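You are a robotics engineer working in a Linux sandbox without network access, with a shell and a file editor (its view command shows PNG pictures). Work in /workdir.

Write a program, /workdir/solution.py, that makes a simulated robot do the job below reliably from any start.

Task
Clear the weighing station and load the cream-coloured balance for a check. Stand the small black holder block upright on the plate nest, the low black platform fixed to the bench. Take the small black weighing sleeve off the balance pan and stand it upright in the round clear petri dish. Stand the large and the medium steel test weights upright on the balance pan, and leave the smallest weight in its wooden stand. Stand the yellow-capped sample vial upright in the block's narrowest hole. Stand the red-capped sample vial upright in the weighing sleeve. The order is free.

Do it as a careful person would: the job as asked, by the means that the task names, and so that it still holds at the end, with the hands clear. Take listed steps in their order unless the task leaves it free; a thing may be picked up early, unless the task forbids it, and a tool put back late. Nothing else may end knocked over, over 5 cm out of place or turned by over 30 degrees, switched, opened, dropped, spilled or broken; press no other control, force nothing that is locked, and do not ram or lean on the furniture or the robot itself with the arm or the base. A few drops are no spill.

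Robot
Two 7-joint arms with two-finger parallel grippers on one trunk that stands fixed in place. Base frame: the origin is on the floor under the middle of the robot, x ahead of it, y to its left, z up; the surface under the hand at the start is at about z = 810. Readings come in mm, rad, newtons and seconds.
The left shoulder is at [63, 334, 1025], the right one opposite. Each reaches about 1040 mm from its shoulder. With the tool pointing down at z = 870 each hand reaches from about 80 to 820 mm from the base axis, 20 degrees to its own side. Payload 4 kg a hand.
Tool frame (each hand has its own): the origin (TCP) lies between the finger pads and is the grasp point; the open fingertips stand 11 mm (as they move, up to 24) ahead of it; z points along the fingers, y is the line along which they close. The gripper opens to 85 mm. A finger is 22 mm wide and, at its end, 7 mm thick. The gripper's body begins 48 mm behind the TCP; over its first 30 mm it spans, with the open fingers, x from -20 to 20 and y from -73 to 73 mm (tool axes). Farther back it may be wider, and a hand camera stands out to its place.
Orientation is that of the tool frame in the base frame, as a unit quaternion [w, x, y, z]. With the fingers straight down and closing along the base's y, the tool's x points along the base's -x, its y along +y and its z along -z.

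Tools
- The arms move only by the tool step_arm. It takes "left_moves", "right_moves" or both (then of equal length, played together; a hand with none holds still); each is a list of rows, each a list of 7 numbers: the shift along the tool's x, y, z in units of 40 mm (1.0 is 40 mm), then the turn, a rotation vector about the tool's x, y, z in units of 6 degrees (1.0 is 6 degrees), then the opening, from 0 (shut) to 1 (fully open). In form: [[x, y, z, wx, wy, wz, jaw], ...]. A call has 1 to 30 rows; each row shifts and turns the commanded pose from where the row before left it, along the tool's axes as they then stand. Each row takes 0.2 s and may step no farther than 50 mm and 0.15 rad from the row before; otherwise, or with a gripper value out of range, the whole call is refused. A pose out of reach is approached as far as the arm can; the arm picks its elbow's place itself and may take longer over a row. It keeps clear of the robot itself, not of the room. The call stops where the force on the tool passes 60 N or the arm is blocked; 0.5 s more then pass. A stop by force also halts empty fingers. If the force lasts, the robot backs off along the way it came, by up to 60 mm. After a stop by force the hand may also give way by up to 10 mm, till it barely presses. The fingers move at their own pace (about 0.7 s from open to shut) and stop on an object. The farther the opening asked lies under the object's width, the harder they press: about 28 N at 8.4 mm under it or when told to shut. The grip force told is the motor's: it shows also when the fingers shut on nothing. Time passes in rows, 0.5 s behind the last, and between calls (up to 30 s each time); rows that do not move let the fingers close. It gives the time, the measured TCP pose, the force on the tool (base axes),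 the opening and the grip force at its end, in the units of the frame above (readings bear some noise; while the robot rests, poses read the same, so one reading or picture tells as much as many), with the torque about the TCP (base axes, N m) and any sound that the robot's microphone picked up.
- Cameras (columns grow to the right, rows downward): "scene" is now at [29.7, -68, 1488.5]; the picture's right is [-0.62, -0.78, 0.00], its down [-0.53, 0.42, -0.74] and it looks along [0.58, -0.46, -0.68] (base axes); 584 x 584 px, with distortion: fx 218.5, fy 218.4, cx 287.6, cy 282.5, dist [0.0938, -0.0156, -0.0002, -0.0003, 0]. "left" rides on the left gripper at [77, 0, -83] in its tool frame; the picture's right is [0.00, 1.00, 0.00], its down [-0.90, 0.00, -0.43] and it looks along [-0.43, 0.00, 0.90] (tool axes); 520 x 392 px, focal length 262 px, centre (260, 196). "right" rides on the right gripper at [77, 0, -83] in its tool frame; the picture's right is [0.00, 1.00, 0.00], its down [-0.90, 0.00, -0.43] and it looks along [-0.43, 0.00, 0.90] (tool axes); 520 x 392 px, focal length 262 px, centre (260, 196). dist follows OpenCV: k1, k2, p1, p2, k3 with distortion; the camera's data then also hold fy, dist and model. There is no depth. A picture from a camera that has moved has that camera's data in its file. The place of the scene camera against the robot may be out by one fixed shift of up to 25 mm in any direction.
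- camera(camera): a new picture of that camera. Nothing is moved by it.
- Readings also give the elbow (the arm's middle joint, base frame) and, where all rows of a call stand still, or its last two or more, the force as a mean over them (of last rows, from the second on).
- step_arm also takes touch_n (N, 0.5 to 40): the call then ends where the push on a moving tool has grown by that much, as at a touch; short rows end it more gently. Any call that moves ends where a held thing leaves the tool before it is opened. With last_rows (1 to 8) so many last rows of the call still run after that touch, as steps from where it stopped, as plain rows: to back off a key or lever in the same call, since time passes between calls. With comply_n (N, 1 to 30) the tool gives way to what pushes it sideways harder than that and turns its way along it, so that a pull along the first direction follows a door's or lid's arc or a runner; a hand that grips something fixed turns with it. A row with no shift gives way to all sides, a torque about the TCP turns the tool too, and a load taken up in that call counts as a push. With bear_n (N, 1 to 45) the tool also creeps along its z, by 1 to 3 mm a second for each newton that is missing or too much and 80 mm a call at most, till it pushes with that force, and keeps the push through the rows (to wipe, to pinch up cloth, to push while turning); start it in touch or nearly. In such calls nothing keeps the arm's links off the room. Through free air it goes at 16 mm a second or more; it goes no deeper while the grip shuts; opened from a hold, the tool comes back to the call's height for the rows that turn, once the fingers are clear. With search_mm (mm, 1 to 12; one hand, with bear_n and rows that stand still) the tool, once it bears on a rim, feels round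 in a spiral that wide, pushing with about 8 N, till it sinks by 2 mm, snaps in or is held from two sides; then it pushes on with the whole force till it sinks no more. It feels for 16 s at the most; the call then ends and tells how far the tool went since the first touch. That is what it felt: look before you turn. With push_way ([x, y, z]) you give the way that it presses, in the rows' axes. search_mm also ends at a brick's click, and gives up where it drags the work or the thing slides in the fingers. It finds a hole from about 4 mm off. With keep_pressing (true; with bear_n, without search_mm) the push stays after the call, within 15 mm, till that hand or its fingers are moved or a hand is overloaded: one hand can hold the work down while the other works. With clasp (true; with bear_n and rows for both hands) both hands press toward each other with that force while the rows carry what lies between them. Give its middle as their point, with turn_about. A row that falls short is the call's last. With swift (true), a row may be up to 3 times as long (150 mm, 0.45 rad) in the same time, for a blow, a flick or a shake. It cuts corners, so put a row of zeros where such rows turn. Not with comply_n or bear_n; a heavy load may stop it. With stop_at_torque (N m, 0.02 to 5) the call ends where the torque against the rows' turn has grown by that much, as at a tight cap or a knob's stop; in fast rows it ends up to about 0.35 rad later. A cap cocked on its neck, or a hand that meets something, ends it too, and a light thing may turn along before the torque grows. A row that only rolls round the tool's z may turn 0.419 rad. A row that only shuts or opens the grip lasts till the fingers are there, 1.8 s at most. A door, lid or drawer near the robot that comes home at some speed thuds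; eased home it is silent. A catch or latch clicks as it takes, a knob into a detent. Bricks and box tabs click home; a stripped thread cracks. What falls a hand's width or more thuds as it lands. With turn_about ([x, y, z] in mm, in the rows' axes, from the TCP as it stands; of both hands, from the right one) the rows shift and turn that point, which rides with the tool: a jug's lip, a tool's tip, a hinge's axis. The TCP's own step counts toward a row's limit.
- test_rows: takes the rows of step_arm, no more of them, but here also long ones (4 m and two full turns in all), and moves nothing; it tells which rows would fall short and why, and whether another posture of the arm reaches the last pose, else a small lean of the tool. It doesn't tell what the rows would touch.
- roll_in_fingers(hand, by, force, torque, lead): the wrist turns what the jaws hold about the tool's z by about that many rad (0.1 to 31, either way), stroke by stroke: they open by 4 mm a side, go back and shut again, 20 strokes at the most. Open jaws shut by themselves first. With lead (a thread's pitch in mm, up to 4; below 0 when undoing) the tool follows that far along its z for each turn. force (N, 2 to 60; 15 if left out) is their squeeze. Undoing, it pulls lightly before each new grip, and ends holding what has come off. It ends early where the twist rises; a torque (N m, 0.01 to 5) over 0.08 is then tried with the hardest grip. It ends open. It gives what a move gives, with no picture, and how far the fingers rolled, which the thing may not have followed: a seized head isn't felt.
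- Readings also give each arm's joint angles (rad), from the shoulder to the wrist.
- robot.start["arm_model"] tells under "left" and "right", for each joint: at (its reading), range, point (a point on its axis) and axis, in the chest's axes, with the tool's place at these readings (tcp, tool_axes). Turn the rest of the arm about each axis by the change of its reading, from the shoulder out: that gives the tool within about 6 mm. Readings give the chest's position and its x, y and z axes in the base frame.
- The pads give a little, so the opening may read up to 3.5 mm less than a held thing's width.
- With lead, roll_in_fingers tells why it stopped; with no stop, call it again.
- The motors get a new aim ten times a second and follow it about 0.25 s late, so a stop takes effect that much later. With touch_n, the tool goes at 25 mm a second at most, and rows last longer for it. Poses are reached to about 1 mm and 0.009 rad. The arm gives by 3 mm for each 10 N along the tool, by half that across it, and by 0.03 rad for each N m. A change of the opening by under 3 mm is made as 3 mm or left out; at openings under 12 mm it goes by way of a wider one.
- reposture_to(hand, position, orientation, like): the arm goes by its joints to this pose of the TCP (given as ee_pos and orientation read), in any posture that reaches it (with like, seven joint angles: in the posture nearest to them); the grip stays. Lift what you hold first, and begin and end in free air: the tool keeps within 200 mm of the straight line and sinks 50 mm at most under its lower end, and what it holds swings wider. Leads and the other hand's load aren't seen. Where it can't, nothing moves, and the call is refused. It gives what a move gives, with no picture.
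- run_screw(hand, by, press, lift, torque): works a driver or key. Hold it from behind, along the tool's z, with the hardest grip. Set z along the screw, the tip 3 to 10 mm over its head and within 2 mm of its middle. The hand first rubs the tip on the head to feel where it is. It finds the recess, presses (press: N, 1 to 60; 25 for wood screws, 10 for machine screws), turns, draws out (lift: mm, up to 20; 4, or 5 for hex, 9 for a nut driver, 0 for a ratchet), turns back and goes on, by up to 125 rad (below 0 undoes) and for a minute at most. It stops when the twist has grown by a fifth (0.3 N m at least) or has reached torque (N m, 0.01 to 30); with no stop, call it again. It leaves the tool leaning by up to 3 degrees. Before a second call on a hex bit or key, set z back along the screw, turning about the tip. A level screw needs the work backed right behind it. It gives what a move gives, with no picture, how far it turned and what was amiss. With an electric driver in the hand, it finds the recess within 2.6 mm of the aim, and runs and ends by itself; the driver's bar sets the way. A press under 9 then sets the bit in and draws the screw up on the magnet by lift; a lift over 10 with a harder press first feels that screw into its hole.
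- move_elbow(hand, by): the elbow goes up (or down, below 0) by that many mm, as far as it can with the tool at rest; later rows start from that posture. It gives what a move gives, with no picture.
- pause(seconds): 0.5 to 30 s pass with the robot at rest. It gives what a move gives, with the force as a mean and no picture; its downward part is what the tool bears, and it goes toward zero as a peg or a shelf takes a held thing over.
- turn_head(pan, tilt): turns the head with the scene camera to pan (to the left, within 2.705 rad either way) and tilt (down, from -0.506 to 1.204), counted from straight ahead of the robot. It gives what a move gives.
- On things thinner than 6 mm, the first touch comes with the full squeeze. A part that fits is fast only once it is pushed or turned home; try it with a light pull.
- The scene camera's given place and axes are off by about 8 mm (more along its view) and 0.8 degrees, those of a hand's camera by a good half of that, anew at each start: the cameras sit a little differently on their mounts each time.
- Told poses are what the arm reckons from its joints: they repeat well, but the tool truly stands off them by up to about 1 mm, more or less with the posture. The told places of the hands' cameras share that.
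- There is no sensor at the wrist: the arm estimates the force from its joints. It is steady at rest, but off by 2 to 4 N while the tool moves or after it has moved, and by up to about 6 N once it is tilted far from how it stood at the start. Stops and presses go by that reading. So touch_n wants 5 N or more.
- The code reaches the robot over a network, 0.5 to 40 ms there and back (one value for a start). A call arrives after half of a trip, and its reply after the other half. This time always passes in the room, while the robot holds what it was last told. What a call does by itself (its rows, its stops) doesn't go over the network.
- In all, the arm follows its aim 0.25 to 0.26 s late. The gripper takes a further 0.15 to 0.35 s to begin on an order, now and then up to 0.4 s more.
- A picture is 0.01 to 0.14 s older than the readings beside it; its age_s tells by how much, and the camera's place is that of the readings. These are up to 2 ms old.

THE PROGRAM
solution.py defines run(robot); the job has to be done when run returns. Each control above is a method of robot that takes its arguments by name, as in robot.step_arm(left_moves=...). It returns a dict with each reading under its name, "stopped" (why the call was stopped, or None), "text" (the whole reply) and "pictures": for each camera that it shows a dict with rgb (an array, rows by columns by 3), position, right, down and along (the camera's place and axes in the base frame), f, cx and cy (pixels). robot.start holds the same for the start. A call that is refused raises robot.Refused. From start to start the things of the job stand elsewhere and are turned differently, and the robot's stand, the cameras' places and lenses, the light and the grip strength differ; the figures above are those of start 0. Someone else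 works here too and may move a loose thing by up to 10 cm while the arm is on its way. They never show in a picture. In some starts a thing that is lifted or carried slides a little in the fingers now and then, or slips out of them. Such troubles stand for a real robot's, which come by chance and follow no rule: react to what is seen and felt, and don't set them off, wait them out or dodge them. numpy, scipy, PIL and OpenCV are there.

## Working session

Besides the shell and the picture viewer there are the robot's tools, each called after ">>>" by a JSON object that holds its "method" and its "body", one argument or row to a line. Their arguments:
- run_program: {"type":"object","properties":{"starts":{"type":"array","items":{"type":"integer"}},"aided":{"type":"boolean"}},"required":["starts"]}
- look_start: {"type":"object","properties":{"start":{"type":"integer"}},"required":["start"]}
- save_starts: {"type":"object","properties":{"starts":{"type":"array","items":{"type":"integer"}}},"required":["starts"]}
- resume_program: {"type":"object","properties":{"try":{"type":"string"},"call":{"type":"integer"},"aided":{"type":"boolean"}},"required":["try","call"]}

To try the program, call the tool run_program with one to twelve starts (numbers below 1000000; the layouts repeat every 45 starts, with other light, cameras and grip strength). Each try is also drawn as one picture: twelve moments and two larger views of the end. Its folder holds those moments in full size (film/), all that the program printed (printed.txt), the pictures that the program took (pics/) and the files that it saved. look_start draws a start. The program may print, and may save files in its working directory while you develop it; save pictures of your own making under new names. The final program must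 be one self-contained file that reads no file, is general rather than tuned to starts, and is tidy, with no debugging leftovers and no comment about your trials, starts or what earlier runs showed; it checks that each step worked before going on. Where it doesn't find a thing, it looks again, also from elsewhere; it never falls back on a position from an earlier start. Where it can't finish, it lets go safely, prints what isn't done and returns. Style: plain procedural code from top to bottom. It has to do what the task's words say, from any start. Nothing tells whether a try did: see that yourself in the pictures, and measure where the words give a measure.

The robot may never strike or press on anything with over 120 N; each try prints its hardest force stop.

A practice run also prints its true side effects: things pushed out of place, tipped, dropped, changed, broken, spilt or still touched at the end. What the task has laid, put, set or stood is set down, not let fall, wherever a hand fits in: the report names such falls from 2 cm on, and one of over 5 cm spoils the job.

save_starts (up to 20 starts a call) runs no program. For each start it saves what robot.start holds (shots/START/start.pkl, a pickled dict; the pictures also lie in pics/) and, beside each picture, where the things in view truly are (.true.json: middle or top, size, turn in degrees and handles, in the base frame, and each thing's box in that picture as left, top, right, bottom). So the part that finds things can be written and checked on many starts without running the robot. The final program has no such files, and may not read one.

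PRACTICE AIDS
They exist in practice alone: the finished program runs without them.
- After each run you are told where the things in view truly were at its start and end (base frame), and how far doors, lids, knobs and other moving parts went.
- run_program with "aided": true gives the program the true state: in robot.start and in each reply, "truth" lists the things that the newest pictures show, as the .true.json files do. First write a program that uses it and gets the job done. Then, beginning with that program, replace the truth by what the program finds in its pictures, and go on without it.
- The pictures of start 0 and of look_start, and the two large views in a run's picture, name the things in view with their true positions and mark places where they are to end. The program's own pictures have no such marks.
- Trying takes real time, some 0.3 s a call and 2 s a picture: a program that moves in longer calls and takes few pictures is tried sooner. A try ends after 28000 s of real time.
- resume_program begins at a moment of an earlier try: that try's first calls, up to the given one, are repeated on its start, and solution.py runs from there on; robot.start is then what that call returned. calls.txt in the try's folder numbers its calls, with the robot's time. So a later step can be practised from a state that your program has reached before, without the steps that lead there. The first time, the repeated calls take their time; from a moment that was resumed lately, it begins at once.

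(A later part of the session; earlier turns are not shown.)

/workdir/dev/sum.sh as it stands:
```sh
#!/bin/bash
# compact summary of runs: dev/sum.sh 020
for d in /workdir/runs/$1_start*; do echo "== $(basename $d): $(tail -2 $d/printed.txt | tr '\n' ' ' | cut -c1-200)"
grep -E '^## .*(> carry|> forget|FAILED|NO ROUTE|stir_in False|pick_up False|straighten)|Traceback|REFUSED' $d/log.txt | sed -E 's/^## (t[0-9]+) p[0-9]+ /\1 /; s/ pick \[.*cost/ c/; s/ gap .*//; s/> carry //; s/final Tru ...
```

>>> {"method": "run_program", "body": {
  "starts": [29,14,17,18,24,27,21,3,5,7],
  "aided": true
}}

```text
start 29: the program ran to its end; ended at 780 s after 447 calls; force stops 0; side effects: none; picture: runs/021_start29/film.png
truly, at the start (base frame, mm): vial holder block middle [710.0, -27.0, 836.0], turned 127.0 degrees; plate nest top [715.0, -509.0, 839.0], turned 45.0 degrees; weighing sleeve top [573.0, 10.0, 871.0], turned -126.0 degrees; petri dish top [839.0, -423.0, 814.0], turned -4.0 degrees; hundred gram test weight middle [436.0, -417.0, 829.0], turned -126.0 degrees; weighing pan top [598.0, 27.0, 868.0], turned 45.0 degrees; fifty gram test weight middle [397.0, -203.0, 825.0], turned -39.0 degrees; sample vial middle [1007.0, -309.0, 833.0], turned -35.0 degrees; holder block narrow hole top [707.0, -45.0, 835.0], turned 127.0 degrees; sample vial middle [510.0, -391.0, 833.0], turned 175.0 degrees; glass vial middle [626.0, -433.0, 962.0], turned 75.0 degrees; rear clamp jaw middle [611.0, -418.0, 925.0], slid to -1.1 (shut -1.0, open 3.0); vial cap middle [408.0, -77.0, 946.0], turned -69.0 degrees; vial cap middle [422.0, -91.0, 946.0], turned -91.0 degrees; vial cap middle [394.0, -91.0, 946.0], turned -44.0 degrees; vial cap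 middle [436.0, -105.0, 946.0], turned -120.0 degrees
truly, at the end (base frame, mm): vial holder block middle [714.0, -508.0, 865.0], turned 85.0 degrees; weighing sleeve top [837.0, -422.0, 817.0], turned -136.0 degrees; petri dish top [839.0, -423.0, 814.0], turned -4.0 degrees; hundred gram test weight middle [616.0, 34.0, 887.0], turned -41.0 degrees; weighing pan top [598.0, 27.0, 867.0], turned 45.0 degrees; fifty gram test weight middle [575.0, 23.0, 882.0], turned -126.0 degrees; holder block narrow hole top [700.0, -520.0, 864.0], turned 85.0 degrees; barrier belt middle [295.0, 769.0, 929.0], its own corners [[14.0, 1040.0, 905.0], [577.0, 498.0, 905.0], [577.0, 498.0, 955.0], [14.0, 1040.0, 955.0]], 8% lying open; shaker run key middle [405.0, -821.0, 876.0], slid to -0.0 (shut 0.0, open 2.0); mains switch middle [371.0, -967.0, 862.0], turned to 90.0 degrees (shut 0.0, open 90.0); shaker speed dial middle [415.0, -923.0, 862.0], turned to -60.0 degrees (shut -60.0, open 60.0); barrier belt middle [75.0, 501.0, 929.0], its own corners [[-227.0, 793.0, 905.0], [376.0, 209.0, 905.0], [376.0, 209.0, 955.0], [-227.0, 793.0, 955.0]], 8% lying open; shaker heat dial middle [462.0, -876.0, 862.0], turned to -60.0 degrees (shut -60.0, open 60.0); emergency stop middle [498.0, -731.0, 899.0], slid to 0.0 (shut 0.0, open 6.0)
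truly, parts that move: rear clamp jaw slides from -1 (shut) to 3 (open) mm: -1.1 at the start, -1.1 to -1.1 on the way, -1.1 at the end; front clamp jaw slides from -1 (shut) to 3 (open) mm: -1.1 at the start, -1.1 to -1.1 on the way, -1.1 at the end; balance power key slides from 0 (shut) to 2 (open) mm: -0 at the start, -0 to -0 on the way, -0 at the end; balance tare key slides from 0 (shut) to 2 (open) mm: -0 at the start, -0 to -0 on the way, -0 at the end; emergency stop slides from 0 (shut) to 6 (open) mm: 0 at the start, 0 to 0 on the way, 0 at the end; clamp valve turns from 0 (shut) to 90 (open) degrees: 0 at the start, 0 to 0 on the way, 0 at the end; air pump switch turns from 0 (shut) to 90 (open) degrees: 0 at the start, 0 to 0 on the way, 0 at the end; shaker run key slides from 0 (shut) to 2 (open) mm: -0 at the start, -0 to -0 on the way, -0 at the end
Everything is in its place.
sim 780 s, cpu 79 s, 75 pictures, tries 0111181

start 14: the program ran to its end; ended at 524 s after 310 calls; force stops 0; side effects: none; picture: runs/021_start14/film.png
truly, at the start (base frame, mm): vial holder block middle [767.0, -371.0, 836.0], turned 84.0 degrees; plate nest top [396.0, -716.0, 839.0], turned 0.0 degrees; weighing sleeve top [701.0, -234.0, 871.0], turned 102.0 degrees; petri dish top [788.0, -587.0, 814.0], turned 140.0 degrees; hundred gram test weight middle [257.0, -483.0, 829.0], turned 152.0 degrees; weighing pan top [692.0, -253.0, 868.0], turned 0.0 degrees; fifty gram test weight middle [276.0, -352.0, 825.0], turned 7.0 degrees; sample vial middle [616.0, -844.0, 833.0], turned 53.0 degrees; holder block narrow hole top [752.0, -382.0, 835.0], turned 84.0 degrees; sample vial middle [353.0, -372.0, 833.0], turned 34.0 degrees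; glass vial middle [387.0, -599.0, 962.0], turned 30.0 degrees; rear clamp jaw middle [387.0, -577.0, 925.0], slid to -1.1 (shut -1.0, open 3.0); front clamp jaw middle [387.0, -620.0, 925.0], slid to -1.1 (shut -1.0, open 3.0); vial clamp module middle [387.0, -592.0, 875.0], turned 0.0 degrees; air hose middle [442.0, -486.0, 838.0]; clamp sensor lead middle [426.0, -485.0, 821.0]
truly, at the end (base frame, mm): vial holder block middle [397.0, -717.0, 865.0], turned 132.0 degrees; plate nest top [396.0, -716.0, 839.0], turned 0.0 degrees; weighing sleeve top [791.0, -588.0, 817.0], turned 55.0 degrees; petri dish top [788.0, -587.0, 814.0], turned 140.0 degrees; hundred gram test weight middle [707.0, -259.0, 887.0], turned -133.0 degrees; weighing pan top [692.0, -253.0, 867.0], turned 0.0 degrees; fifty gram test weight middle [673.0, -240.0, 882.0], turned 67.0 degrees; sample vial middle [396.0, -736.0, 887.0], turned 8.0 degrees; holder block narrow hole top [395.0, -736.0, 864.0], turned 132.0 degrees; sample vial middle [791.0, -588.0, 840.0], turned -55.0 degrees; emergency stop middle [85.0, -719.0, 899.0], slid to 0.0 (shut 0.0, open 6.0); clamp valve middle [82.0, -795.0, 862.0], turned to 0.0 degrees (shut 0.0, open 90.0); air pump switch middle [22.0, -795.0, 862.0], turned to 0.0 degrees (shut 0.0, open 90.0); sample vial middle [190.0, -915.0, 836.0], turned -12.0 degrees; glass vial middle [387.0, -599.0, 962.0], turned 30.0 degrees; sample vial middle [230.0, -915.0, 836.0], turned 19.0 degrees
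truly, parts that move: rear clamp jaw slides from -1 (shut) to 3 (open) mm: -1.1 at the start, -1.1 to -1.1 on the way, -1.1 at the end; front clamp jaw slides from -1 (shut) to 3 (open) mm: -1.1 at the start, -1.1 to -1.1 on the way, -1.1 at the end; clamp valve turns from 0 (shut) to 90 (open) degrees: 0 at the start, 0 to 0 on the way, 0 at the end; air pump switch turns from 0 (shut) to 90 (open) degrees: 0 at the start, 0 to 0 on the way, 0 at the end; emergency stop slides from 0 (shut) to 6 (open) mm: 0 at the start, 0 to 0 on the way, 0 at the end; balance power key slides from 0 (shut) to 2 (open) mm: -0 at the start, -0 to -0 on the way, -0 at the end; balance calibrate key slides from 0 (shut) to 2 (open) mm: -0 at the start, -0 to -0 on the way, -0 at the end; balance tare key slides from 0 (shut) to 2 (open) mm: -0 at the start, -0 to -0 on the way, -0 at the end
Everything is in its place.
sim 524 s, cpu 51 s, 50 pictures, tries 0111111

start 17: the program ran to its end; ended at 729 s after 422 calls; force stops 0; side effects: none; picture: runs/021_start17/film.png
truly, at the start (base frame, mm): vial holder block middle [384.0, -343.0, 836.0], turned 37.0 degrees; plate nest top [346.0, -716.0, 839.0], turned 0.0 degrees; weighing sleeve top [664.0, -275.0, 871.0], turned -177.0 degrees; petri dish top [729.0, -631.0, 814.0], turned -72.0 degrees; hundred gram test weight middle [241.0, -545.0, 829.0], turned 45.0 degrees; weighing pan top [642.0, -253.0, 868.0], turned 0.0 degrees; fifty gram test weight middle [202.0, -245.0, 825.0], turned -18.0 degrees; sample vial middle [643.0, -793.0, 833.0], turned 90.0 degrees; holder block narrow hole top [366.0, -340.0, 835.0], turned 37.0 degrees; sample vial middle [267.0, -331.0, 833.0], turned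 20.0 degrees; glass vial middle [337.0, -599.0, 962.0], turned 30.0 degrees; rear clamp jaw middle [337.0, -577.0, 925.0], slid to -1.1 (shut -1.0, open 3.0); front clamp jaw middle [337.0, -620.0, 925.0], slid to -1.1 (shut -1.0, open 3.0); vial cap middle [374.0, -193.0, 946.0], turned -53.0 degrees; vial cap middle [394.0, -193.0, 946.0], turned -58.0 degrees; vial cap middle [354.0, -193.0, 946.0], turned 165.0 degrees
truly, at the end (base frame, mm): vial holder block middle [346.0, -715.0, 865.0], turned 38.0 degrees; plate nest top [346.0, -716.0, 839.0], turned 0.0 degrees; weighing sleeve top [736.0, -636.0, 817.0], turned 152.0 degrees; petri dish top [730.0, -631.0, 814.0], turned -72.0 degrees; hundred gram test weight middle [624.0, -241.0, 887.0], turned 149.0 degrees; weighing pan top [642.0, -253.0, 867.0], turned 0.0 degrees; fifty gram test weight middle [660.0, -243.0, 882.0], turned 64.0 degrees; sample vial middle [328.0, -711.0, 887.0], turned 119.0 degrees; holder block narrow hole top [328.0, -712.0, 864.0], turned 38.0 degrees; sample vial middle [736.0, -636.0, 840.0], turned -119.0 degrees; emergency stop middle [35.0, -719.0, 899.0], slid to 0.0 (shut 0.0, open 6.0); glass vial middle [337.0, -599.0, 962.0], turned 30.0 degrees; front clamp jaw middle [337.0, -620.0, 925.0], slid to -1.1 (shut -1.0, open 3.0); clamp valve middle [32.0, -795.0, 862.0], turned to 0.0 degrees (shut 0.0, open 90.0); sample vial middle [180.0, -915.0, 836.0], turned 19.0 degrees; sample vial middle [140.0, -915.0, 836.0], turned -12.0 degrees
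truly, parts that move: rear clamp jaw slides from -1 (shut) to 3 (open) mm: -1.1 at the start, -1.1 to -1.1 on the way, -1.1 at the end; front clamp jaw slides from -1 (shut) to 3 (open) mm: -1.1 at the start, -1.1 to -1.1 on the way, -1.1 at the end; balance calibrate key slides from 0 (shut) to 2 (open) mm: -0 at the start, -0 to -0 on the way, -0 at the end; emergency stop slides from 0 (shut) to 6 (open) mm: 0 at the start, 0 to 0 on the way, 0 at the end; clamp valve turns from 0 (shut) to 90 (open) degrees: 0 at the start, 0 to 0 on the way, 0 at the end; balance tare key slides from 0 (shut) to 2 (open) mm: -0 at the start, -0 to -0 on the way, -0 at the end; balance power key slides from 0 (shut) to 2 (open) mm: -0 at the start, -0 to -0 on the way, -0 at the end
Everything is in its place.
sim 729 s, cpu 56 s, 57 pictures, tries 0112111

start 18: the program ran to its end; ended at 576 s after 340 calls; force stops 0; side effects: none; picture: runs/021_start18/film.png
truly, at the start (base frame, mm): vial holder block middle [364.0, -332.0, 836.0], turned -88.0 degrees; plate nest top [396.0, -716.0, 839.0], turned 0.0 degrees; weighing sleeve top [699.0, -239.0, 871.0], turned 132.0 degrees; petri dish top [666.0, -808.0, 814.0], turned 138.0 degrees; weighing pan top [692.0, -253.0, 868.0], turned 0.0 degrees; fifty gram test weight middle [414.0, -413.0, 825.0], turned 100.0 degrees; holder block narrow hole top [377.0, -319.0, 835.0], turned -88.0 degrees; sample vial middle [261.0, -262.0, 833.0], turned -73.0 degrees; glass vial middle [387.0, -599.0, 962.0], turned 30.0 degrees; rear clamp jaw middle [387.0, -577.0, 925.0], slid to -1.1 (shut -1.0, open 3.0); front clamp jaw middle [387.0, -620.0, 925.0], slid to -1.1 (shut -1.0, open 3.0); vial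 cap middle [484.0, -193.0, 946.0], turned -114.0 degrees; vial cap middle [464.0, -193.0, 946.0], turned -89.0 degrees; vial cap middle [444.0, -193.0, 946.0], turned -58.0 degrees; glass vial middle [484.0, -193.0, 926.0], turned -114.0 degrees; vial cap middle [484.0, -213.0, 946.0], turned -136.0 degrees
truly, at the end (base frame, mm): vial holder block middle [398.0, -716.0, 865.0], turned -49.0 degrees; plate nest top [396.0, -716.0, 839.0], turned 0.0 degrees; weighing sleeve top [665.0, -808.0, 817.0], turned 106.0 degrees; petri dish top [666.0, -808.0, 814.0], turned 138.0 degrees; hundred gram test weight middle [673.0, -260.0, 887.0], turned 180.0 degrees; weighing pan top [692.0, -253.0, 867.0], turned 0.0 degrees; fifty gram test weight middle [709.0, -239.0, 882.0], turned 153.0 degrees; sample vial middle [400.0, -697.0, 887.0], turned 158.0 degrees; holder block narrow hole top [400.0, -697.0, 864.0], turned -49.0 degrees; emergency stop middle [85.0, -719.0, 899.0], slid to 0.0 (shut 0.0, open 6.0); clamp valve middle [82.0, -795.0, 862.0], turned to 0.0 degrees (shut 0.0, open 90.0); air pump switch middle [22.0, -795.0, 862.0], turned to 0.0 degrees (shut 0.0, open 90.0); glass vial middle [387.0, -599.0, 962.0], turned 30.0 degrees; sample vial middle [190.0, -915.0, 836.0], turned -12.0 degrees; sample vial middle [230.0, -915.0, 836.0], turned 19.0 degrees; front clamp jaw middle [387.0, -620.0, 925.0], slid to -1.1 (shut -1.0, open 3.0)
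truly, parts that move: rear clamp jaw slides from -1 (shut) to 3 (open) mm: -1.1 at the start, -1.1 to -1.1 on the way, -1.1 at the end; front clamp jaw slides from -1 (shut) to 3 (open) mm: -1.1 at the start, -1.1 to -1.1 on the way, -1.1 at the end; emergency stop slides from 0 (shut) to 6 (open) mm: 0 at the start, 0 to 0 on the way, 0 at the end; clamp valve turns from 0 (shut) to 90 (open) degrees: 0 at the start, 0 to 0 on the way, 0 at the end; air pump switch turns from 0 (shut) to 90 (open) degrees: 0 at the start, 0 to 0 on the way, 0 at the end; balance calibrate key slides from 0 (shut) to 2 (open) mm: -0 at the start, -0 to -0 on the way, -0 at the end; balance tare key slides from 0 (shut) to 2 (open) mm: -0 at the start, -0 to -0 on the way, -0 at the end; balance power key slides from 0 (shut) to 2 (open) mm: -0 at the start, -0 to -0 on the way, -0 at the end
Everything is in its place.
sim 576 s, cpu 51 s, 53 pictures, tries 0111111

start 24: the program ran to its end; ended at 523 s after 313 calls; force stops 0; side effects: none; picture: runs/021_start24/film.png
truly, at the start (base frame, mm): vial holder block middle [446.0, -311.0, 836.0], turned 107.0 degrees; plate nest top [396.0, -716.0, 839.0], turned 0.0 degrees; weighing sleeve top [721.0, -246.0, 871.0], turned 108.0 degrees; petri dish top [551.0, -632.0, 814.0], turned -143.0 degrees; hundred gram test weight middle [300.0, -494.0, 829.0], turned 116.0 degrees; weighing pan top [692.0, -253.0, 868.0], turned 0.0 degrees; fifty gram test weight middle [256.0, -266.0, 825.0], turned -29.0 degrees; sample vial middle [519.0, -928.0, 833.0], turned -132.0 degrees; holder block narrow hole top [437.0, -327.0, 835.0], turned 107.0 degrees; sample vial middle [452.0, -367.0, 833.0],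 turned 113.0 degrees; glass vial middle [387.0, -599.0, 962.0], turned 30.0 degrees; rear clamp jaw middle [387.0, -577.0, 925.0], slid to -1.1 (shut -1.0, open 3.0); vial cap middle [464.0, -193.0, 946.0], turned -89.0 degrees; vial cap middle [444.0, -193.0, 946.0], turned -58.0 degrees; vial cap middle [484.0, -193.0, 946.0], turned -114.0 degrees; vial cap middle [404.0, -253.0, 946.0], turned 52.0 degrees
truly, at the end (base frame, mm): vial holder block middle [398.0, -715.0, 865.0], turned 133.0 degrees; plate nest top [396.0, -716.0, 839.0], turned 0.0 degrees; weighing sleeve top [551.0, -633.0, 817.0], turned 60.0 degrees; petri dish top [551.0, -632.0, 814.0], turned -143.0 degrees; hundred gram test weight middle [708.0, -259.0, 887.0], turned 167.0 degrees; weighing pan top [692.0, -253.0, 867.0], turned 0.0 degrees; fifty gram test weight middle [673.0, -240.0, 882.0], turned 50.0 degrees; sample vial middle [397.0, -734.0, 887.0], turned -169.0 degrees; holder block narrow hole top [397.0, -734.0, 864.0], turned 133.0 degrees; sample vial middle [551.0, -632.0, 840.0], turned 146.0 degrees; emergency stop middle [85.0, -719.0, 899.0], slid to 0.0 (shut 0.0, open 6.0); clamp valve middle [82.0, -795.0, 862.0], turned to 0.0 degrees (shut 0.0, open 90.0); air pump switch middle [22.0, -795.0, 862.0], turned to 0.0 degrees (shut 0.0, open 90.0); glass vial middle [387.0, -599.0, 962.0], turned 30.0 degrees; sample vial middle [190.0, -915.0, 836.0], turned -12.0 degrees; sample vial middle [230.0, -915.0, 836.0], turned 19.0 degrees
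truly, parts that move: rear clamp jaw slides from -1 (shut) to 3 (open) mm: -1.1 at the start, -1.1 to -1.1 on the way, -1.1 at the end; front clamp jaw slides from -1 (shut) to 3 (open) mm: -1.1 at the start, -1.1 to -1.1 on the way, -1.1 at the end; balance calibrate key slides from 0 (shut) to 2 (open) mm: -0 at the start, -0 to -0 on the way, -0 at the end; balance tare key slides from 0 (shut) to 2 (open) mm: -0 at the start, -0 to -0 on the way, -0 at the end; balance power key slides from 0 (shut) to 2 (open) mm: -0 at the start, -0 to -0 on the way, -0 at the end; emergency stop slides from 0 (shut) to 6 (open) mm: 0 at the start, 0 to 0 on the way, 0 at the end; clamp valve turns from 0 (shut) to 90 (open) degrees: 0 at the start, 0 to 0 on the way, 0 at the end; air pump switch turns from 0 (shut) to 90 (open) degrees: 0 at the start, 0 to 0 on the way, 0 at the end
Everything is in its place.
sim 523 s, cpu 50 s, 50 pictures, tries 0111111

start 27: the program ran to its end; ended at 715 s after 408 calls; force stops 0; side effects: none; picture: runs/021_start27/film.png
truly, at the start (base frame, mm): vial holder block middle [797.0, 204.0, 836.0], turned 85.0 degrees; plate nest top [786.0, -226.0, 839.0], turned 45.0 degrees; weighing sleeve top [644.0, 297.0, 871.0], turned 91.0 degrees; petri dish top [877.0, 13.0, 814.0], turned -153.0 degrees; hundred gram test weight middle [453.0, -25.0, 829.0], turned 104.0 degrees; weighing pan top [668.0, 310.0, 868.0], turned 45.0 degrees; fifty gram test weight middle [399.0, -45.0, 825.0], turned -176.0 degrees; sample vial middle [974.0, 54.0, 833.0], turned -121.0 degrees; holder block narrow hole top [782.0, 193.0, 835.0], turned 85.0 degrees; sample vial middle [588.0, -208.0, 833.0], turned -65.0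 degrees; vial cap middle [451.0, 177.0, 946.0], turned -13.0 degrees; vial cap middle [436.0, 163.0, 946.0], turned -8.0 degrees; vial cap middle [465.0, 192.0, 946.0], turned -44.0 degrees; vial cap middle [422.0, 149.0, 946.0], turned -150.0 degrees; vial cap middle [478.0, 206.0, 946.0], turned -69.0 degrees; vial cap middle [408.0, 135.0, 946.0], turned 15.0 degrees
truly, at the end (base frame, mm): vial holder block middle [788.0, -225.0, 865.0], turned 46.0 degrees; plate nest top [786.0, -226.0, 839.0], turned 45.0 degrees; weighing sleeve top [877.0, 12.0, 817.0], turned 99.0 degrees; petri dish top [877.0, 13.0, 814.0], turned -153.0 degrees; hundred gram test weight middle [646.0, 305.0, 887.0], turned 174.0 degrees; weighing pan top [668.0, 310.0, 867.0], turned 45.0 degrees; fifty gram test weight middle [688.0, 315.0, 882.0], turned 171.0 degrees; sample vial middle [770.0, -224.0, 887.0], turned 167.0 degrees; holder block narrow hole top [769.0, -224.0, 864.0], turned 46.0 degrees; sample vial middle [877.0, 12.0, 840.0], turned -58.0 degrees; barrier belt middle [145.0, 784.0, 929.0], its own corners [[-156.0, 1076.0, 905.0], [447.0, 492.0, 905.0], [447.0, 492.0, 955.0], [-156.0, 1076.0, 955.0]], 8% lying open; barrier belt middle [366.0, 1052.0, 929.0], its own corners [[84.0, 1323.0, 905.0], [648.0, 781.0, 905.0], [648.0, 781.0, 955.0], [84.0, 1323.0, 955.0]], 8% lying open; mains switch middle [442.0, -684.0, 862.0], turned to 90.0 degrees (shut 0.0, open 90.0)
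truly, parts that move: rear clamp jaw slides from -1 (shut) to 3 (open) mm: -1.1 at the start, -1.1 to -1.1 on the way, -1.1 at the end; emergency stop slides from 0 (shut) to 6 (open) mm: 0 at the start, 0 to 0 on the way, 0 at the end; clamp valve turns from 0 (shut) to 90 (open) degrees: 0 at the start, 0 to 0 on the way, 0 at the end; shaker run key slides from 0 (shut) to 2 (open) mm: -0 at the start, -0 to -0 on the way, -0 at the end; air pump switch turns from 0 (shut) to 90 (open) degrees: 0 at the start, 0 to 0 on the way, 0 at the end; mains switch turns from 0 (shut) to 90 (open) degrees: 90 at the start, 90 to 90 on the way, 90 at the end; shaker speed dial turns from -60 (shut) to 60 (open) degrees: -60 at the start, -60 to -60 on the way, -60 at the end; shaker heat dial turns from -60 (shut) to 60 (open) degrees: -60 at the start, -60 to -60 on the way, -60 at the end
Everything is in its place.
sim 715 s, cpu 57 s, 60 pictures, tries 0212211

start 21: the program ran to its end; ended at 637 s after 358 calls; force stops 0; side effects: none; picture: runs/021_start21/film.png
truly, at the start (base frame, mm): vial holder block middle [896.0, 107.0, 836.0], turned -107.0 degrees; plate nest top [786.0, -226.0, 839.0], turned 45.0 degrees; weighing sleeve top [659.0, 286.0, 871.0], turned 50.0 degrees; petri dish top [921.0, -16.0, 814.0], turned 41.0 degrees; hundred gram test weight middle [330.0, 80.0, 829.0], turned -68.0 degrees; weighing pan top [668.0, 310.0, 868.0], turned 45.0 degrees; fifty gram test weight middle [539.0, 123.0, 825.0], turned -79.0 degrees; sample vial middle [1001.0, -48.0, 833.0], turned 29.0 degrees; holder block narrow hole top [912.0, 115.0, 835.0], turned -107.0 degrees; sample vial middle [484.0, -108.0, 833.0],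 turned -157.0 degrees; vial cap middle [436.0, 163.0, 946.0], turned -8.0 degrees; vial cap middle [451.0, 177.0, 946.0], turned -13.0 degrees; vial cap middle [422.0, 149.0, 946.0], turned -150.0 degrees; vial cap middle [465.0, 192.0, 946.0], turned -44.0 degrees; vial cap middle [408.0, 135.0, 946.0], turned 15.0 degrees; vial cap middle [478.0, 206.0, 946.0], turned -69.0 degrees
truly, at the end (base frame, mm): vial holder block middle [788.0, -223.0, 865.0], turned -132.0 degrees; plate nest top [786.0, -226.0, 839.0], turned 45.0 degrees; weighing sleeve top [923.0, -18.0, 817.0], turned 45.0 degrees; petri dish top [921.0, -16.0, 814.0], turned 42.0 degrees; hundred gram test weight middle [651.0, 307.0, 887.0], turned 22.0 degrees; weighing pan top [668.0, 310.0, 867.0], turned 45.0 degrees; fifty gram test weight middle [689.0, 318.0, 882.0], turned -137.0 degrees; sample vial middle [806.0, -223.0, 887.0], turned 61.0 degrees; holder block narrow hole top [806.0, -223.0, 864.0], turned -132.0 degrees; sample vial middle [923.0, -18.0, 840.0], turned -74.0 degrees; barrier belt middle [145.0, 784.0, 929.0], its own corners [[-156.0, 1076.0, 905.0], [447.0, 492.0, 905.0], [447.0, 492.0, 955.0], [-156.0, 1076.0, 955.0]], 8% lying open; barrier belt middle [366.0, 1052.0, 929.0], its own corners [[84.0, 1323.0, 905.0], [648.0, 781.0, 905.0], [648.0, 781.0, 955.0], [84.0, 1323.0, 955.0]], 8% lying open; mains switch middle [442.0, -684.0, 862.0], turned to 90.0 degrees (shut 0.0, open 90.0)
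truly, parts that move: emergency stop slides from 0 (shut) to 6 (open) mm: 0 at the start, 0 to 0 on the way, 0 at the end; front clamp jaw slides from -1 (shut) to 3 (open) mm: -1.1 at the start, -1.1 to -1.1 on the way, -1.1 at the end; rear clamp jaw slides from -1 (shut) to 3 (open) mm: -1.1 at the start, -1.1 to -1.1 on the way, -1.1 at the end; clamp valve turns from 0 (shut) to 90 (open) degrees: 0 at the start, 0 to 0 on the way, 0 at the end; shaker run key slides from 0 (shut) to 2 (open) mm: -0 at the start, -0 to -0 on the way, -0 at the end; air pump switch turns from 0 (shut) to 90 (open) degrees: 0 at the start, 0 to 0 on the way, 0 at the end; shaker speed dial turns from -60 (shut) to 60 (open) degrees: -60 at the start, -60 to -60 on the way, -60 at the end; mains switch turns from 0 (shut) to 90 (open) degrees: 90 at the start, 90 to 90 on the way, 90 at the end
Everything is in its place.
sim 637 s, cpu 52 s, 53 pictures, tries 0211111

start 3: the program ran to its end; ended at 1152 s after 688 calls; force stops 0; side effects: none; picture: runs/021_start3/film.png
truly, at the start (base frame, mm): vial holder block middle [917.0, 244.0, 836.0], turned 97.0 degrees; plate nest top [786.0, -226.0, 839.0], turned 45.0 degrees; weighing sleeve top [668.0, 310.0, 871.0], turned 45.0 degrees; petri dish top [986.0, 99.0, 814.0], turned 3.0 degrees; hundred gram test weight middle [602.0, -107.0, 829.0], turned -62.0 degrees; weighing pan top [668.0, 310.0, 868.0], turned 45.0 degrees; fifty gram test weight middle [361.0, 3.0, 825.0], turned -155.0 degrees; sample vial middle [952.0, -117.0, 833.0], turned -86.0 degrees; holder block narrow hole top [905.0, 230.0, 835.0], turned 97.0 degrees; sample vial middle [677.0, 140.0, 833.0], turned -105.0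 degrees; vial cap middle [436.0, 163.0, 946.0], turned -8.0 degrees; vial cap middle [451.0, 177.0, 946.0], turned -13.0 degrees; vial cap middle [422.0, 149.0, 946.0], turned -150.0 degrees; vial cap middle [465.0, 192.0, 946.0], turned -44.0 degrees; vial cap middle [408.0, 135.0, 946.0], turned 15.0 degrees; vial cap middle [478.0, 206.0, 946.0], turned -69.0 degrees
truly, at the end (base frame, mm): vial holder block middle [786.0, -223.0, 865.0], turned 50.0 degrees; plate nest top [786.0, -226.0, 839.0], turned 45.0 degrees; weighing sleeve top [986.0, 102.0, 817.0], turned -47.0 degrees; petri dish top [988.0, 99.0, 814.0], turned 3.0 degrees; hundred gram test weight middle [687.0, 318.0, 887.0], turned -35.0 degrees; weighing pan top [668.0, 310.0, 867.0], turned 45.0 degrees; fifty gram test weight middle [648.0, 307.0, 882.0], turned -154.0 degrees; sample vial middle [768.0, -224.0, 887.0], turned -51.0 degrees; holder block narrow hole top [767.0, -224.0, 864.0], turned 50.0 degrees; sample vial middle [986.0, 102.0, 840.0], turned -152.0 degrees; barrier belt middle [145.0, 784.0, 929.0], its own corners [[-156.0, 1076.0, 905.0], [447.0, 492.0, 905.0], [447.0, 492.0, 955.0], [-156.0, 1076.0, 955.0]], 8% lying open; barrier belt middle [366.0, 1052.0, 929.0], its own corners [[84.0, 1323.0, 905.0], [648.0, 781.0, 905.0], [648.0, 781.0, 955.0], [84.0, 1323.0, 955.0]], 8% lying open; mains switch middle [442.0, -684.0, 862.0], turned to 90.0 degrees (shut 0.0, open 90.0)
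truly, parts that move: rear clamp jaw slides from -1 (shut) to 3 (open) mm: -1.1 at the start, -1.1 to -1.1 on the way, -1.1 at the end; front clamp jaw slides from -1 (shut) to 3 (open) mm: -1.1 at the start, -1.1 to -1.1 on the way, -1.1 at the end; emergency stop slides from 0 (shut) to 6 (open) mm: 0 at the start, 0 to 0 on the way, 0 at the end; shaker run key slides from 0 (shut) to 2 (open) mm: -0 at the start, -0 to -0 on the way, -0 at the end; shaker heat dial turns from -60 (shut) to 60 (open) degrees: -60 at the start, -60 to -60 on the way, -60 at the end; air pump switch turns from 0 (shut) to 90 (open) degrees: 0 at the start, 0 to 0 on the way, 0 at the end; shaker speed dial turns from -60 (shut) to 60 (open) degrees: -60 at the start, -60 to -60 on the way, -60 at the end; mains switch turns from 0 (shut) to 90 (open) degrees: 90 at the start, 90 to 90 on the way, 90 at the end
Everything is in its place.
sim 1152 s, cpu 71 s, 118 pictures, tries 0221121

start 5: the program ran to its end; ended at 695 s after 392 calls; force stops 0; side effects: none; picture: runs/021_start5/film.png
truly, at the start (base frame, mm): vial holder block middle [886.0, 135.0, 836.0], turned 63.0 degrees; plate nest top [822.0, -261.0, 839.0], turned 45.0 degrees; weighing sleeve top [709.0, 295.0, 871.0], turned -173.0 degrees; petri dish top [913.0, -5.0, 814.0], turned 144.0 degrees; hundred gram test weight middle [507.0, 5.0, 829.0], turned -157.0 degrees; weighing pan top [704.0, 275.0, 868.0], turned 45.0 degrees; fifty gram test weight middle [611.0, 13.0, 825.0], turned -85.0 degrees; sample vial middle [958.0, -330.0, 833.0], turned -178.0 degrees; holder block narrow hole top [868.0, 130.0, 835.0], turned 63.0 degrees; sample vial middle [428.0, -65.0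, 833.0], turned -112.0 degrees; vial cap middle [486.0, 142.0, 946.0], turned -13.0 degrees; vial cap middle [500.0, 156.0, 946.0], turned -44.0 degrees; vial cap middle [471.0, 128.0, 946.0], turned -8.0 degrees; vial cap middle [514.0, 170.0, 946.0], turned -69.0 degrees; vial cap middle [457.0, 114.0, 946.0], turned -150.0 degrees; vial cap middle [443.0, 100.0, 946.0], turned 15.0 degrees
truly, at the end (base frame, mm): vial holder block middle [822.0, -261.0, 865.0], turned -5.0 degrees; plate nest top [822.0, -261.0, 839.0], turned 45.0 degrees; weighing sleeve top [914.0, -6.0, 817.0], turned 165.0 degrees; petri dish top [913.0, -5.0, 814.0], turned 144.0 degrees; hundred gram test weight middle [681.0, 270.0, 887.0], turned 137.0 degrees; weighing pan top [704.0, 275.0, 867.0], turned 45.0 degrees; fifty gram test weight middle [706.0, 296.0, 882.0], turned -109.0 degrees; holder block narrow hole top [810.0, -247.0, 864.0], turned -5.0 degrees; barrier belt middle [181.0, 748.0, 929.0], its own corners [[-121.0, 1040.0, 905.0], [482.0, 457.0, 905.0], [482.0, 457.0, 955.0], [-121.0, 1040.0, 955.0]], 8% lying open; barrier belt middle [401.0, 1016.0, 929.0], its own corners [[120.0, 1288.0, 905.0], [683.0, 745.0, 905.0], [683.0, 745.0, 955.0], [120.0, 1288.0, 955.0]], 8% lying open
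truly, parts that move: emergency stop slides from 0 (shut) to 6 (open) mm: 0 at the start, 0 to 0 on the way, 0 at the end; rear clamp jaw slides from -1 (shut) to 3 (open) mm: -1.1 at the start, -1.1 to -1.1 on the way, -1.1 at the end; front clamp jaw slides from -1 (shut) to 3 (open) mm: -1.1 at the start, -1.1 to -1.1 on the way, -1.1 at the end; shaker run key slides from 0 (shut) to 2 (open) mm: -0 at the start, -0 to -0 on the way, -0 at the end; clamp valve turns from 0 (shut) to 90 (open) degrees: 0 at the start, 0 to 0 on the way, 0 at the end; shaker speed dial turns from -60 (shut) to 60 (open) degrees: -60 at the start, -60 to -60 on the way, -60 at the end; mains switch turns from 0 (shut) to 90 (open) degrees: 90 at the start, 90 to 90 on the way, 90 at the end; shaker heat dial turns from -60 (shut) to 60 (open) degrees: -60 at the start, -60 to -60 on the way, -60 at the end
Not done: block is not in its place; yellow vial is not in its place.
sim 695 s, cpu 58 s, 63 pictures, tries 0211211

start 7: the program ran to its end; ended at 680 s after 386 calls; force stops 0; side effects: none; picture: runs/021_start7/film.png
truly, at the start (base frame, mm): vial holder block middle [920.0, 200.0, 836.0], turned 80.0 degrees; plate nest top [857.0, -226.0, 839.0], turned 45.0 degrees; weighing sleeve top [736.0, 331.0, 871.0], turned 157.0 degrees; petri dish top [917.0, 23.0, 814.0], turned 147.0 degrees; hundred gram test weight middle [570.0, 73.0, 829.0], turned -95.0 degrees; weighing pan top [739.0, 310.0, 868.0], turned 45.0 degrees; fifty gram test weight middle [601.0, -142.0, 825.0], turned -167.0 degrees; sample vial middle [841.0, -54.0, 833.0], turned 49.0 degrees; holder block narrow hole top [905.0, 190.0, 835.0], turned 80.0 degrees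; sample vial middle [443.0, -8.0, 833.0], turned -83.0 degrees; vial cap middle [535.0, 192.0, 946.0], turned -44.0 degrees; vial cap middle [549.0, 206.0, 946.0], turned -69.0 degrees; vial cap middle [521.0, 177.0, 946.0], turned -13.0 degrees; vial cap middle [507.0, 163.0, 946.0], turned -8.0 degrees; vial cap middle [564.0, 191.0, 946.0], turned -91.0 degrees; vial cap middle [493.0, 149.0, 946.0], turned -150.0 degrees
truly, at the end (base frame, mm): vial holder block middle [857.0, -223.0, 865.0], turned 138.0 degrees; plate nest top [857.0, -226.0, 839.0], turned 45.0 degrees; weighing sleeve top [916.0, 22.0, 817.0], turned 97.0 degrees; petri dish top [918.0, 23.0, 814.0], turned 147.0 degrees; hundred gram test weight middle [733.0, 293.0, 887.0], turned -161.0 degrees; weighing pan top [739.0, 310.0, 867.0], turned 45.0 degrees; fifty gram test weight middle [759.0, 317.0, 882.0], turned -116.0 degrees; sample vial middle [856.0, -241.0, 887.0], turned 56.0 degrees; holder block narrow hole top [857.0, -241.0, 864.0], turned 138.0 degrees; sample vial middle [917.0, 22.0, 840.0], turned -131.0 degrees; barrier belt middle [216.0, 784.0, 929.0], its own corners [[-85.0, 1076.0, 905.0], [518.0, 492.0, 905.0], [518.0, 492.0, 955.0], [-85.0, 1076.0, 955.0]], 8% lying open; barrier belt middle [437.0, 1052.0, 929.0], its own corners [[155.0, 1323.0, 905.0], [719.0, 781.0, 905.0], [719.0, 781.0, 955.0], [155.0, 1323.0, 955.0]], 8% lying open
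truly, parts that move: emergency stop slides from 0 (shut) to 6 (open) mm: 0 at the start, 0 to 0 on the way, 0 at the end; shaker run key slides from 0 (shut) to 2 (open) mm: -0 at the start, -0 to -0 on the way, -0 at the end; clamp valve turns from 0 (shut) to 90 (open) degrees: 0 at the start, 0 to 0 on the way, 0 at the end; air pump switch turns from 0 (shut) to 90 (open) degrees: 0 at the start, 0 to 0 on the way, 0 at the end; shaker heat dial turns from -60 (shut) to 60 (open) degrees: -60 at the start, -60 to -60 on the way, -60 at the end; shaker speed dial turns from -60 (shut) to 60 (open) degrees: -60 at the start, -60 to -60 on the way, -60 at the end; front clamp jaw slides from -1 (shut) to 3 (open) mm: -1.1 at the start, -1.1 to -1.1 on the way, -1.1 at the end; mains switch turns from 0 (shut) to 90 (open) degrees: 90 at the start, 90 to 90 on the way, 90 at the end
Everything is in its place.
sim 680 s, cpu 50 s, 56 pictures, tries 0211111
```

```bash
cd /workdir; dev/sum.sh 021 | cut -c1-1500
```

```text
== 021_start14: Everything is in its place. sim 524 s, cpu 51 s, 50 pictures, tries 0111111 
t159 sleeve right c 0.05 ;t202 large weight left c 0.41 ;t264 medium weight left c 0.35 ;t307 red vial right c 1.04 ;t386 block right c 4.73 ;t428 yellow vial right c 0.54 ;
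== 021_start17: Everything is in its place. sim 729 s, cpu 56 s, 57 pictures, tries 0112111 
t14 > straighten_arm left;t147 sleeve right c 0.21 ;t192 block right c 0.42 ;t236 medium weight left c 0.46 ;t290 yellow vial right c 0.55 ;t348 < stir_in False 0.02;t372 < stir_in False 0.02;t392 large weight left c 0.70 ;t454 > forget large weight;t467 yellow vial right c 0.66 ;t525 < stir_in False 1.49;t568 red vial right c 2.87 ;
== 021_start18: Everything is in its place. sim 576 s, cpu 51 s, 53 pictures, tries 0111111 
t166 sleeve right c 0.05 ;t211 medium weight left c 0.60 ;t267 large weight right c 0.65 ;t320 block right c 0.76 ;t364 yellow vial right c 0.57 ;t418 red vial right c 3.20 ;
== 021_start21: Everything is in its place. sim 637 s, cpu 52 s, 53 pictures, tries 0211111 
t143 sleeve right c 0.60 ;t201 medium weight right c 0.89 ;t246 large weight left c 0.23 ;t261 > straighten_arm right;t316 red vial left c 1.29 ;t383 block left c 3.31 ASIDE;t421 block right c 0.22 ;t432 > straighten_arm left;t485 yellow vial right c 3.10 ;
== 021_start24: Everything is in its place. sim 523 s, cpu 50 s, 50 pictures, tries 0111111 
t23 > straighten_arm right;t160 sleeve right c 0.42 ;t209 large weight left c 0.36 ;t266 medium weight left c 0.38 ;t308 block right c 0.76 ;t365 red vial right c 0.27 ;t427 yellow vial right c 0.54 ;
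== 021_start27: Everything is in its place. sim 715 s, cpu 57 s, 60 pictures, tries 0212211 
t140 sleeve right c 0.36 ;t202 large weight left c 0.26 ;t232 > forget large weight;t232 < pick_up False 35.50;t232 > forget large weight;t245 red vial left c 0.26 ;t313 medium weight left c 0.41 ;t353 large weight left c 0.02 ;t393 block left c 3.15 ASIDE;t432 block right c 0.29 ;t495 yellow vial left c 4.66 ASIDE;t554 yellow vial right c 0.49 ;
== 021_start29: Everything is in its place. sim 780 s, cpu 79 s, 75 pictures, tries 0111181 
t177 sleeve right c 0.06 ;t216 large weight left c 0.15 ;t276 red vial right c 0.25 ;t354 block right c 0.36 ;t394 yellow vial right c 1.42 ;t461 medium weight right c 3.75 ;t470 > forget medium weight;t470 < pick_up False 26.00;t470 > forget medium weight;t487 medium weight right c 4.36 ;t498 > forget medium weight;t498 < pick_up False 27.20;t498 > forget medium weight;t516 medium weight right c 4.49 ;t527 > forget medium weight;t527 < pick_up False 27.90;t527 > forget medium weight;t544 medium weight right c 5.57 ;t554 > forget medium weight;t554 < pick_up False 26.80;t554 > forget medium weight;t572 medium weight right c 6.42 ;t584 > forget medium weight;t584 < pick_up False 27.20;t584 > forget medium weight;t604 medium weight right c 6.13 ;t627 TRAVEL FAILED right [564.1,31.4,937.9,144.3,-22.0] [400;t641 medium weight right c 0.74 ;t653 > forget medium weight;t653 < pick_up False 32.00;t653 > forget medium weight;t682 medium weight left c 0.31 ;
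== 021_start3: Everything is in its place. sim 1152 s, cpu 71 s, 118 pictures, tries 0221121 
t510 sleeve left c 1.51 ;t572 large weight left c 0.21 ;t615 medium weight left c 0.29 ;t632 > forget medium weight;t632 < pick_up False 31.40;t632 > forget medium weight;t643 red vial left c 1.37 ;t788 medium weight left c 0.27 ;t834 block left c 3.65 ASIDE;t880 block right c 0.08 ;t939 yellow vial right c 1.06 ;t999 red vial left c 2.04 ;
== 021_start5: Not done: block is not in its place; yellow vial is not in its place. sim 695 s, cpu 58 s, 63 pictures, tries 0211211 
t162 sleeve right c 0.68 ;t229 medium weight left c 0.29 ;t286 large weight right c 0.71 ;t325 TRAVEL FAILED right [674.9,265.2,930.1,44.1,38.0] [596.;t336 red vial left c 1.30 ;t420 large weight left c 0.25 ;t464 block left c 3.23 ASIDE;t506 block right c 0.14 ;t568 yellow vial right c 0.72 ;t627 > forget block;
== 021_start7: Everything is in its place. sim 680 s, cpu 50 s, 56 pictures, tries 0211111 
t150 sleeve left c 0.55 ;t191 medium weight left c 0.20 ;t234 large weight right c 1.06 ;t294 red vial left c 1.46 ;t308 > straighten_arm right;t428 block left c 3.63 ASIDE;t469 block right c 0.32 ;t527 yellow vial right c 0.50 ;t658 > straighten_arm right;
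```

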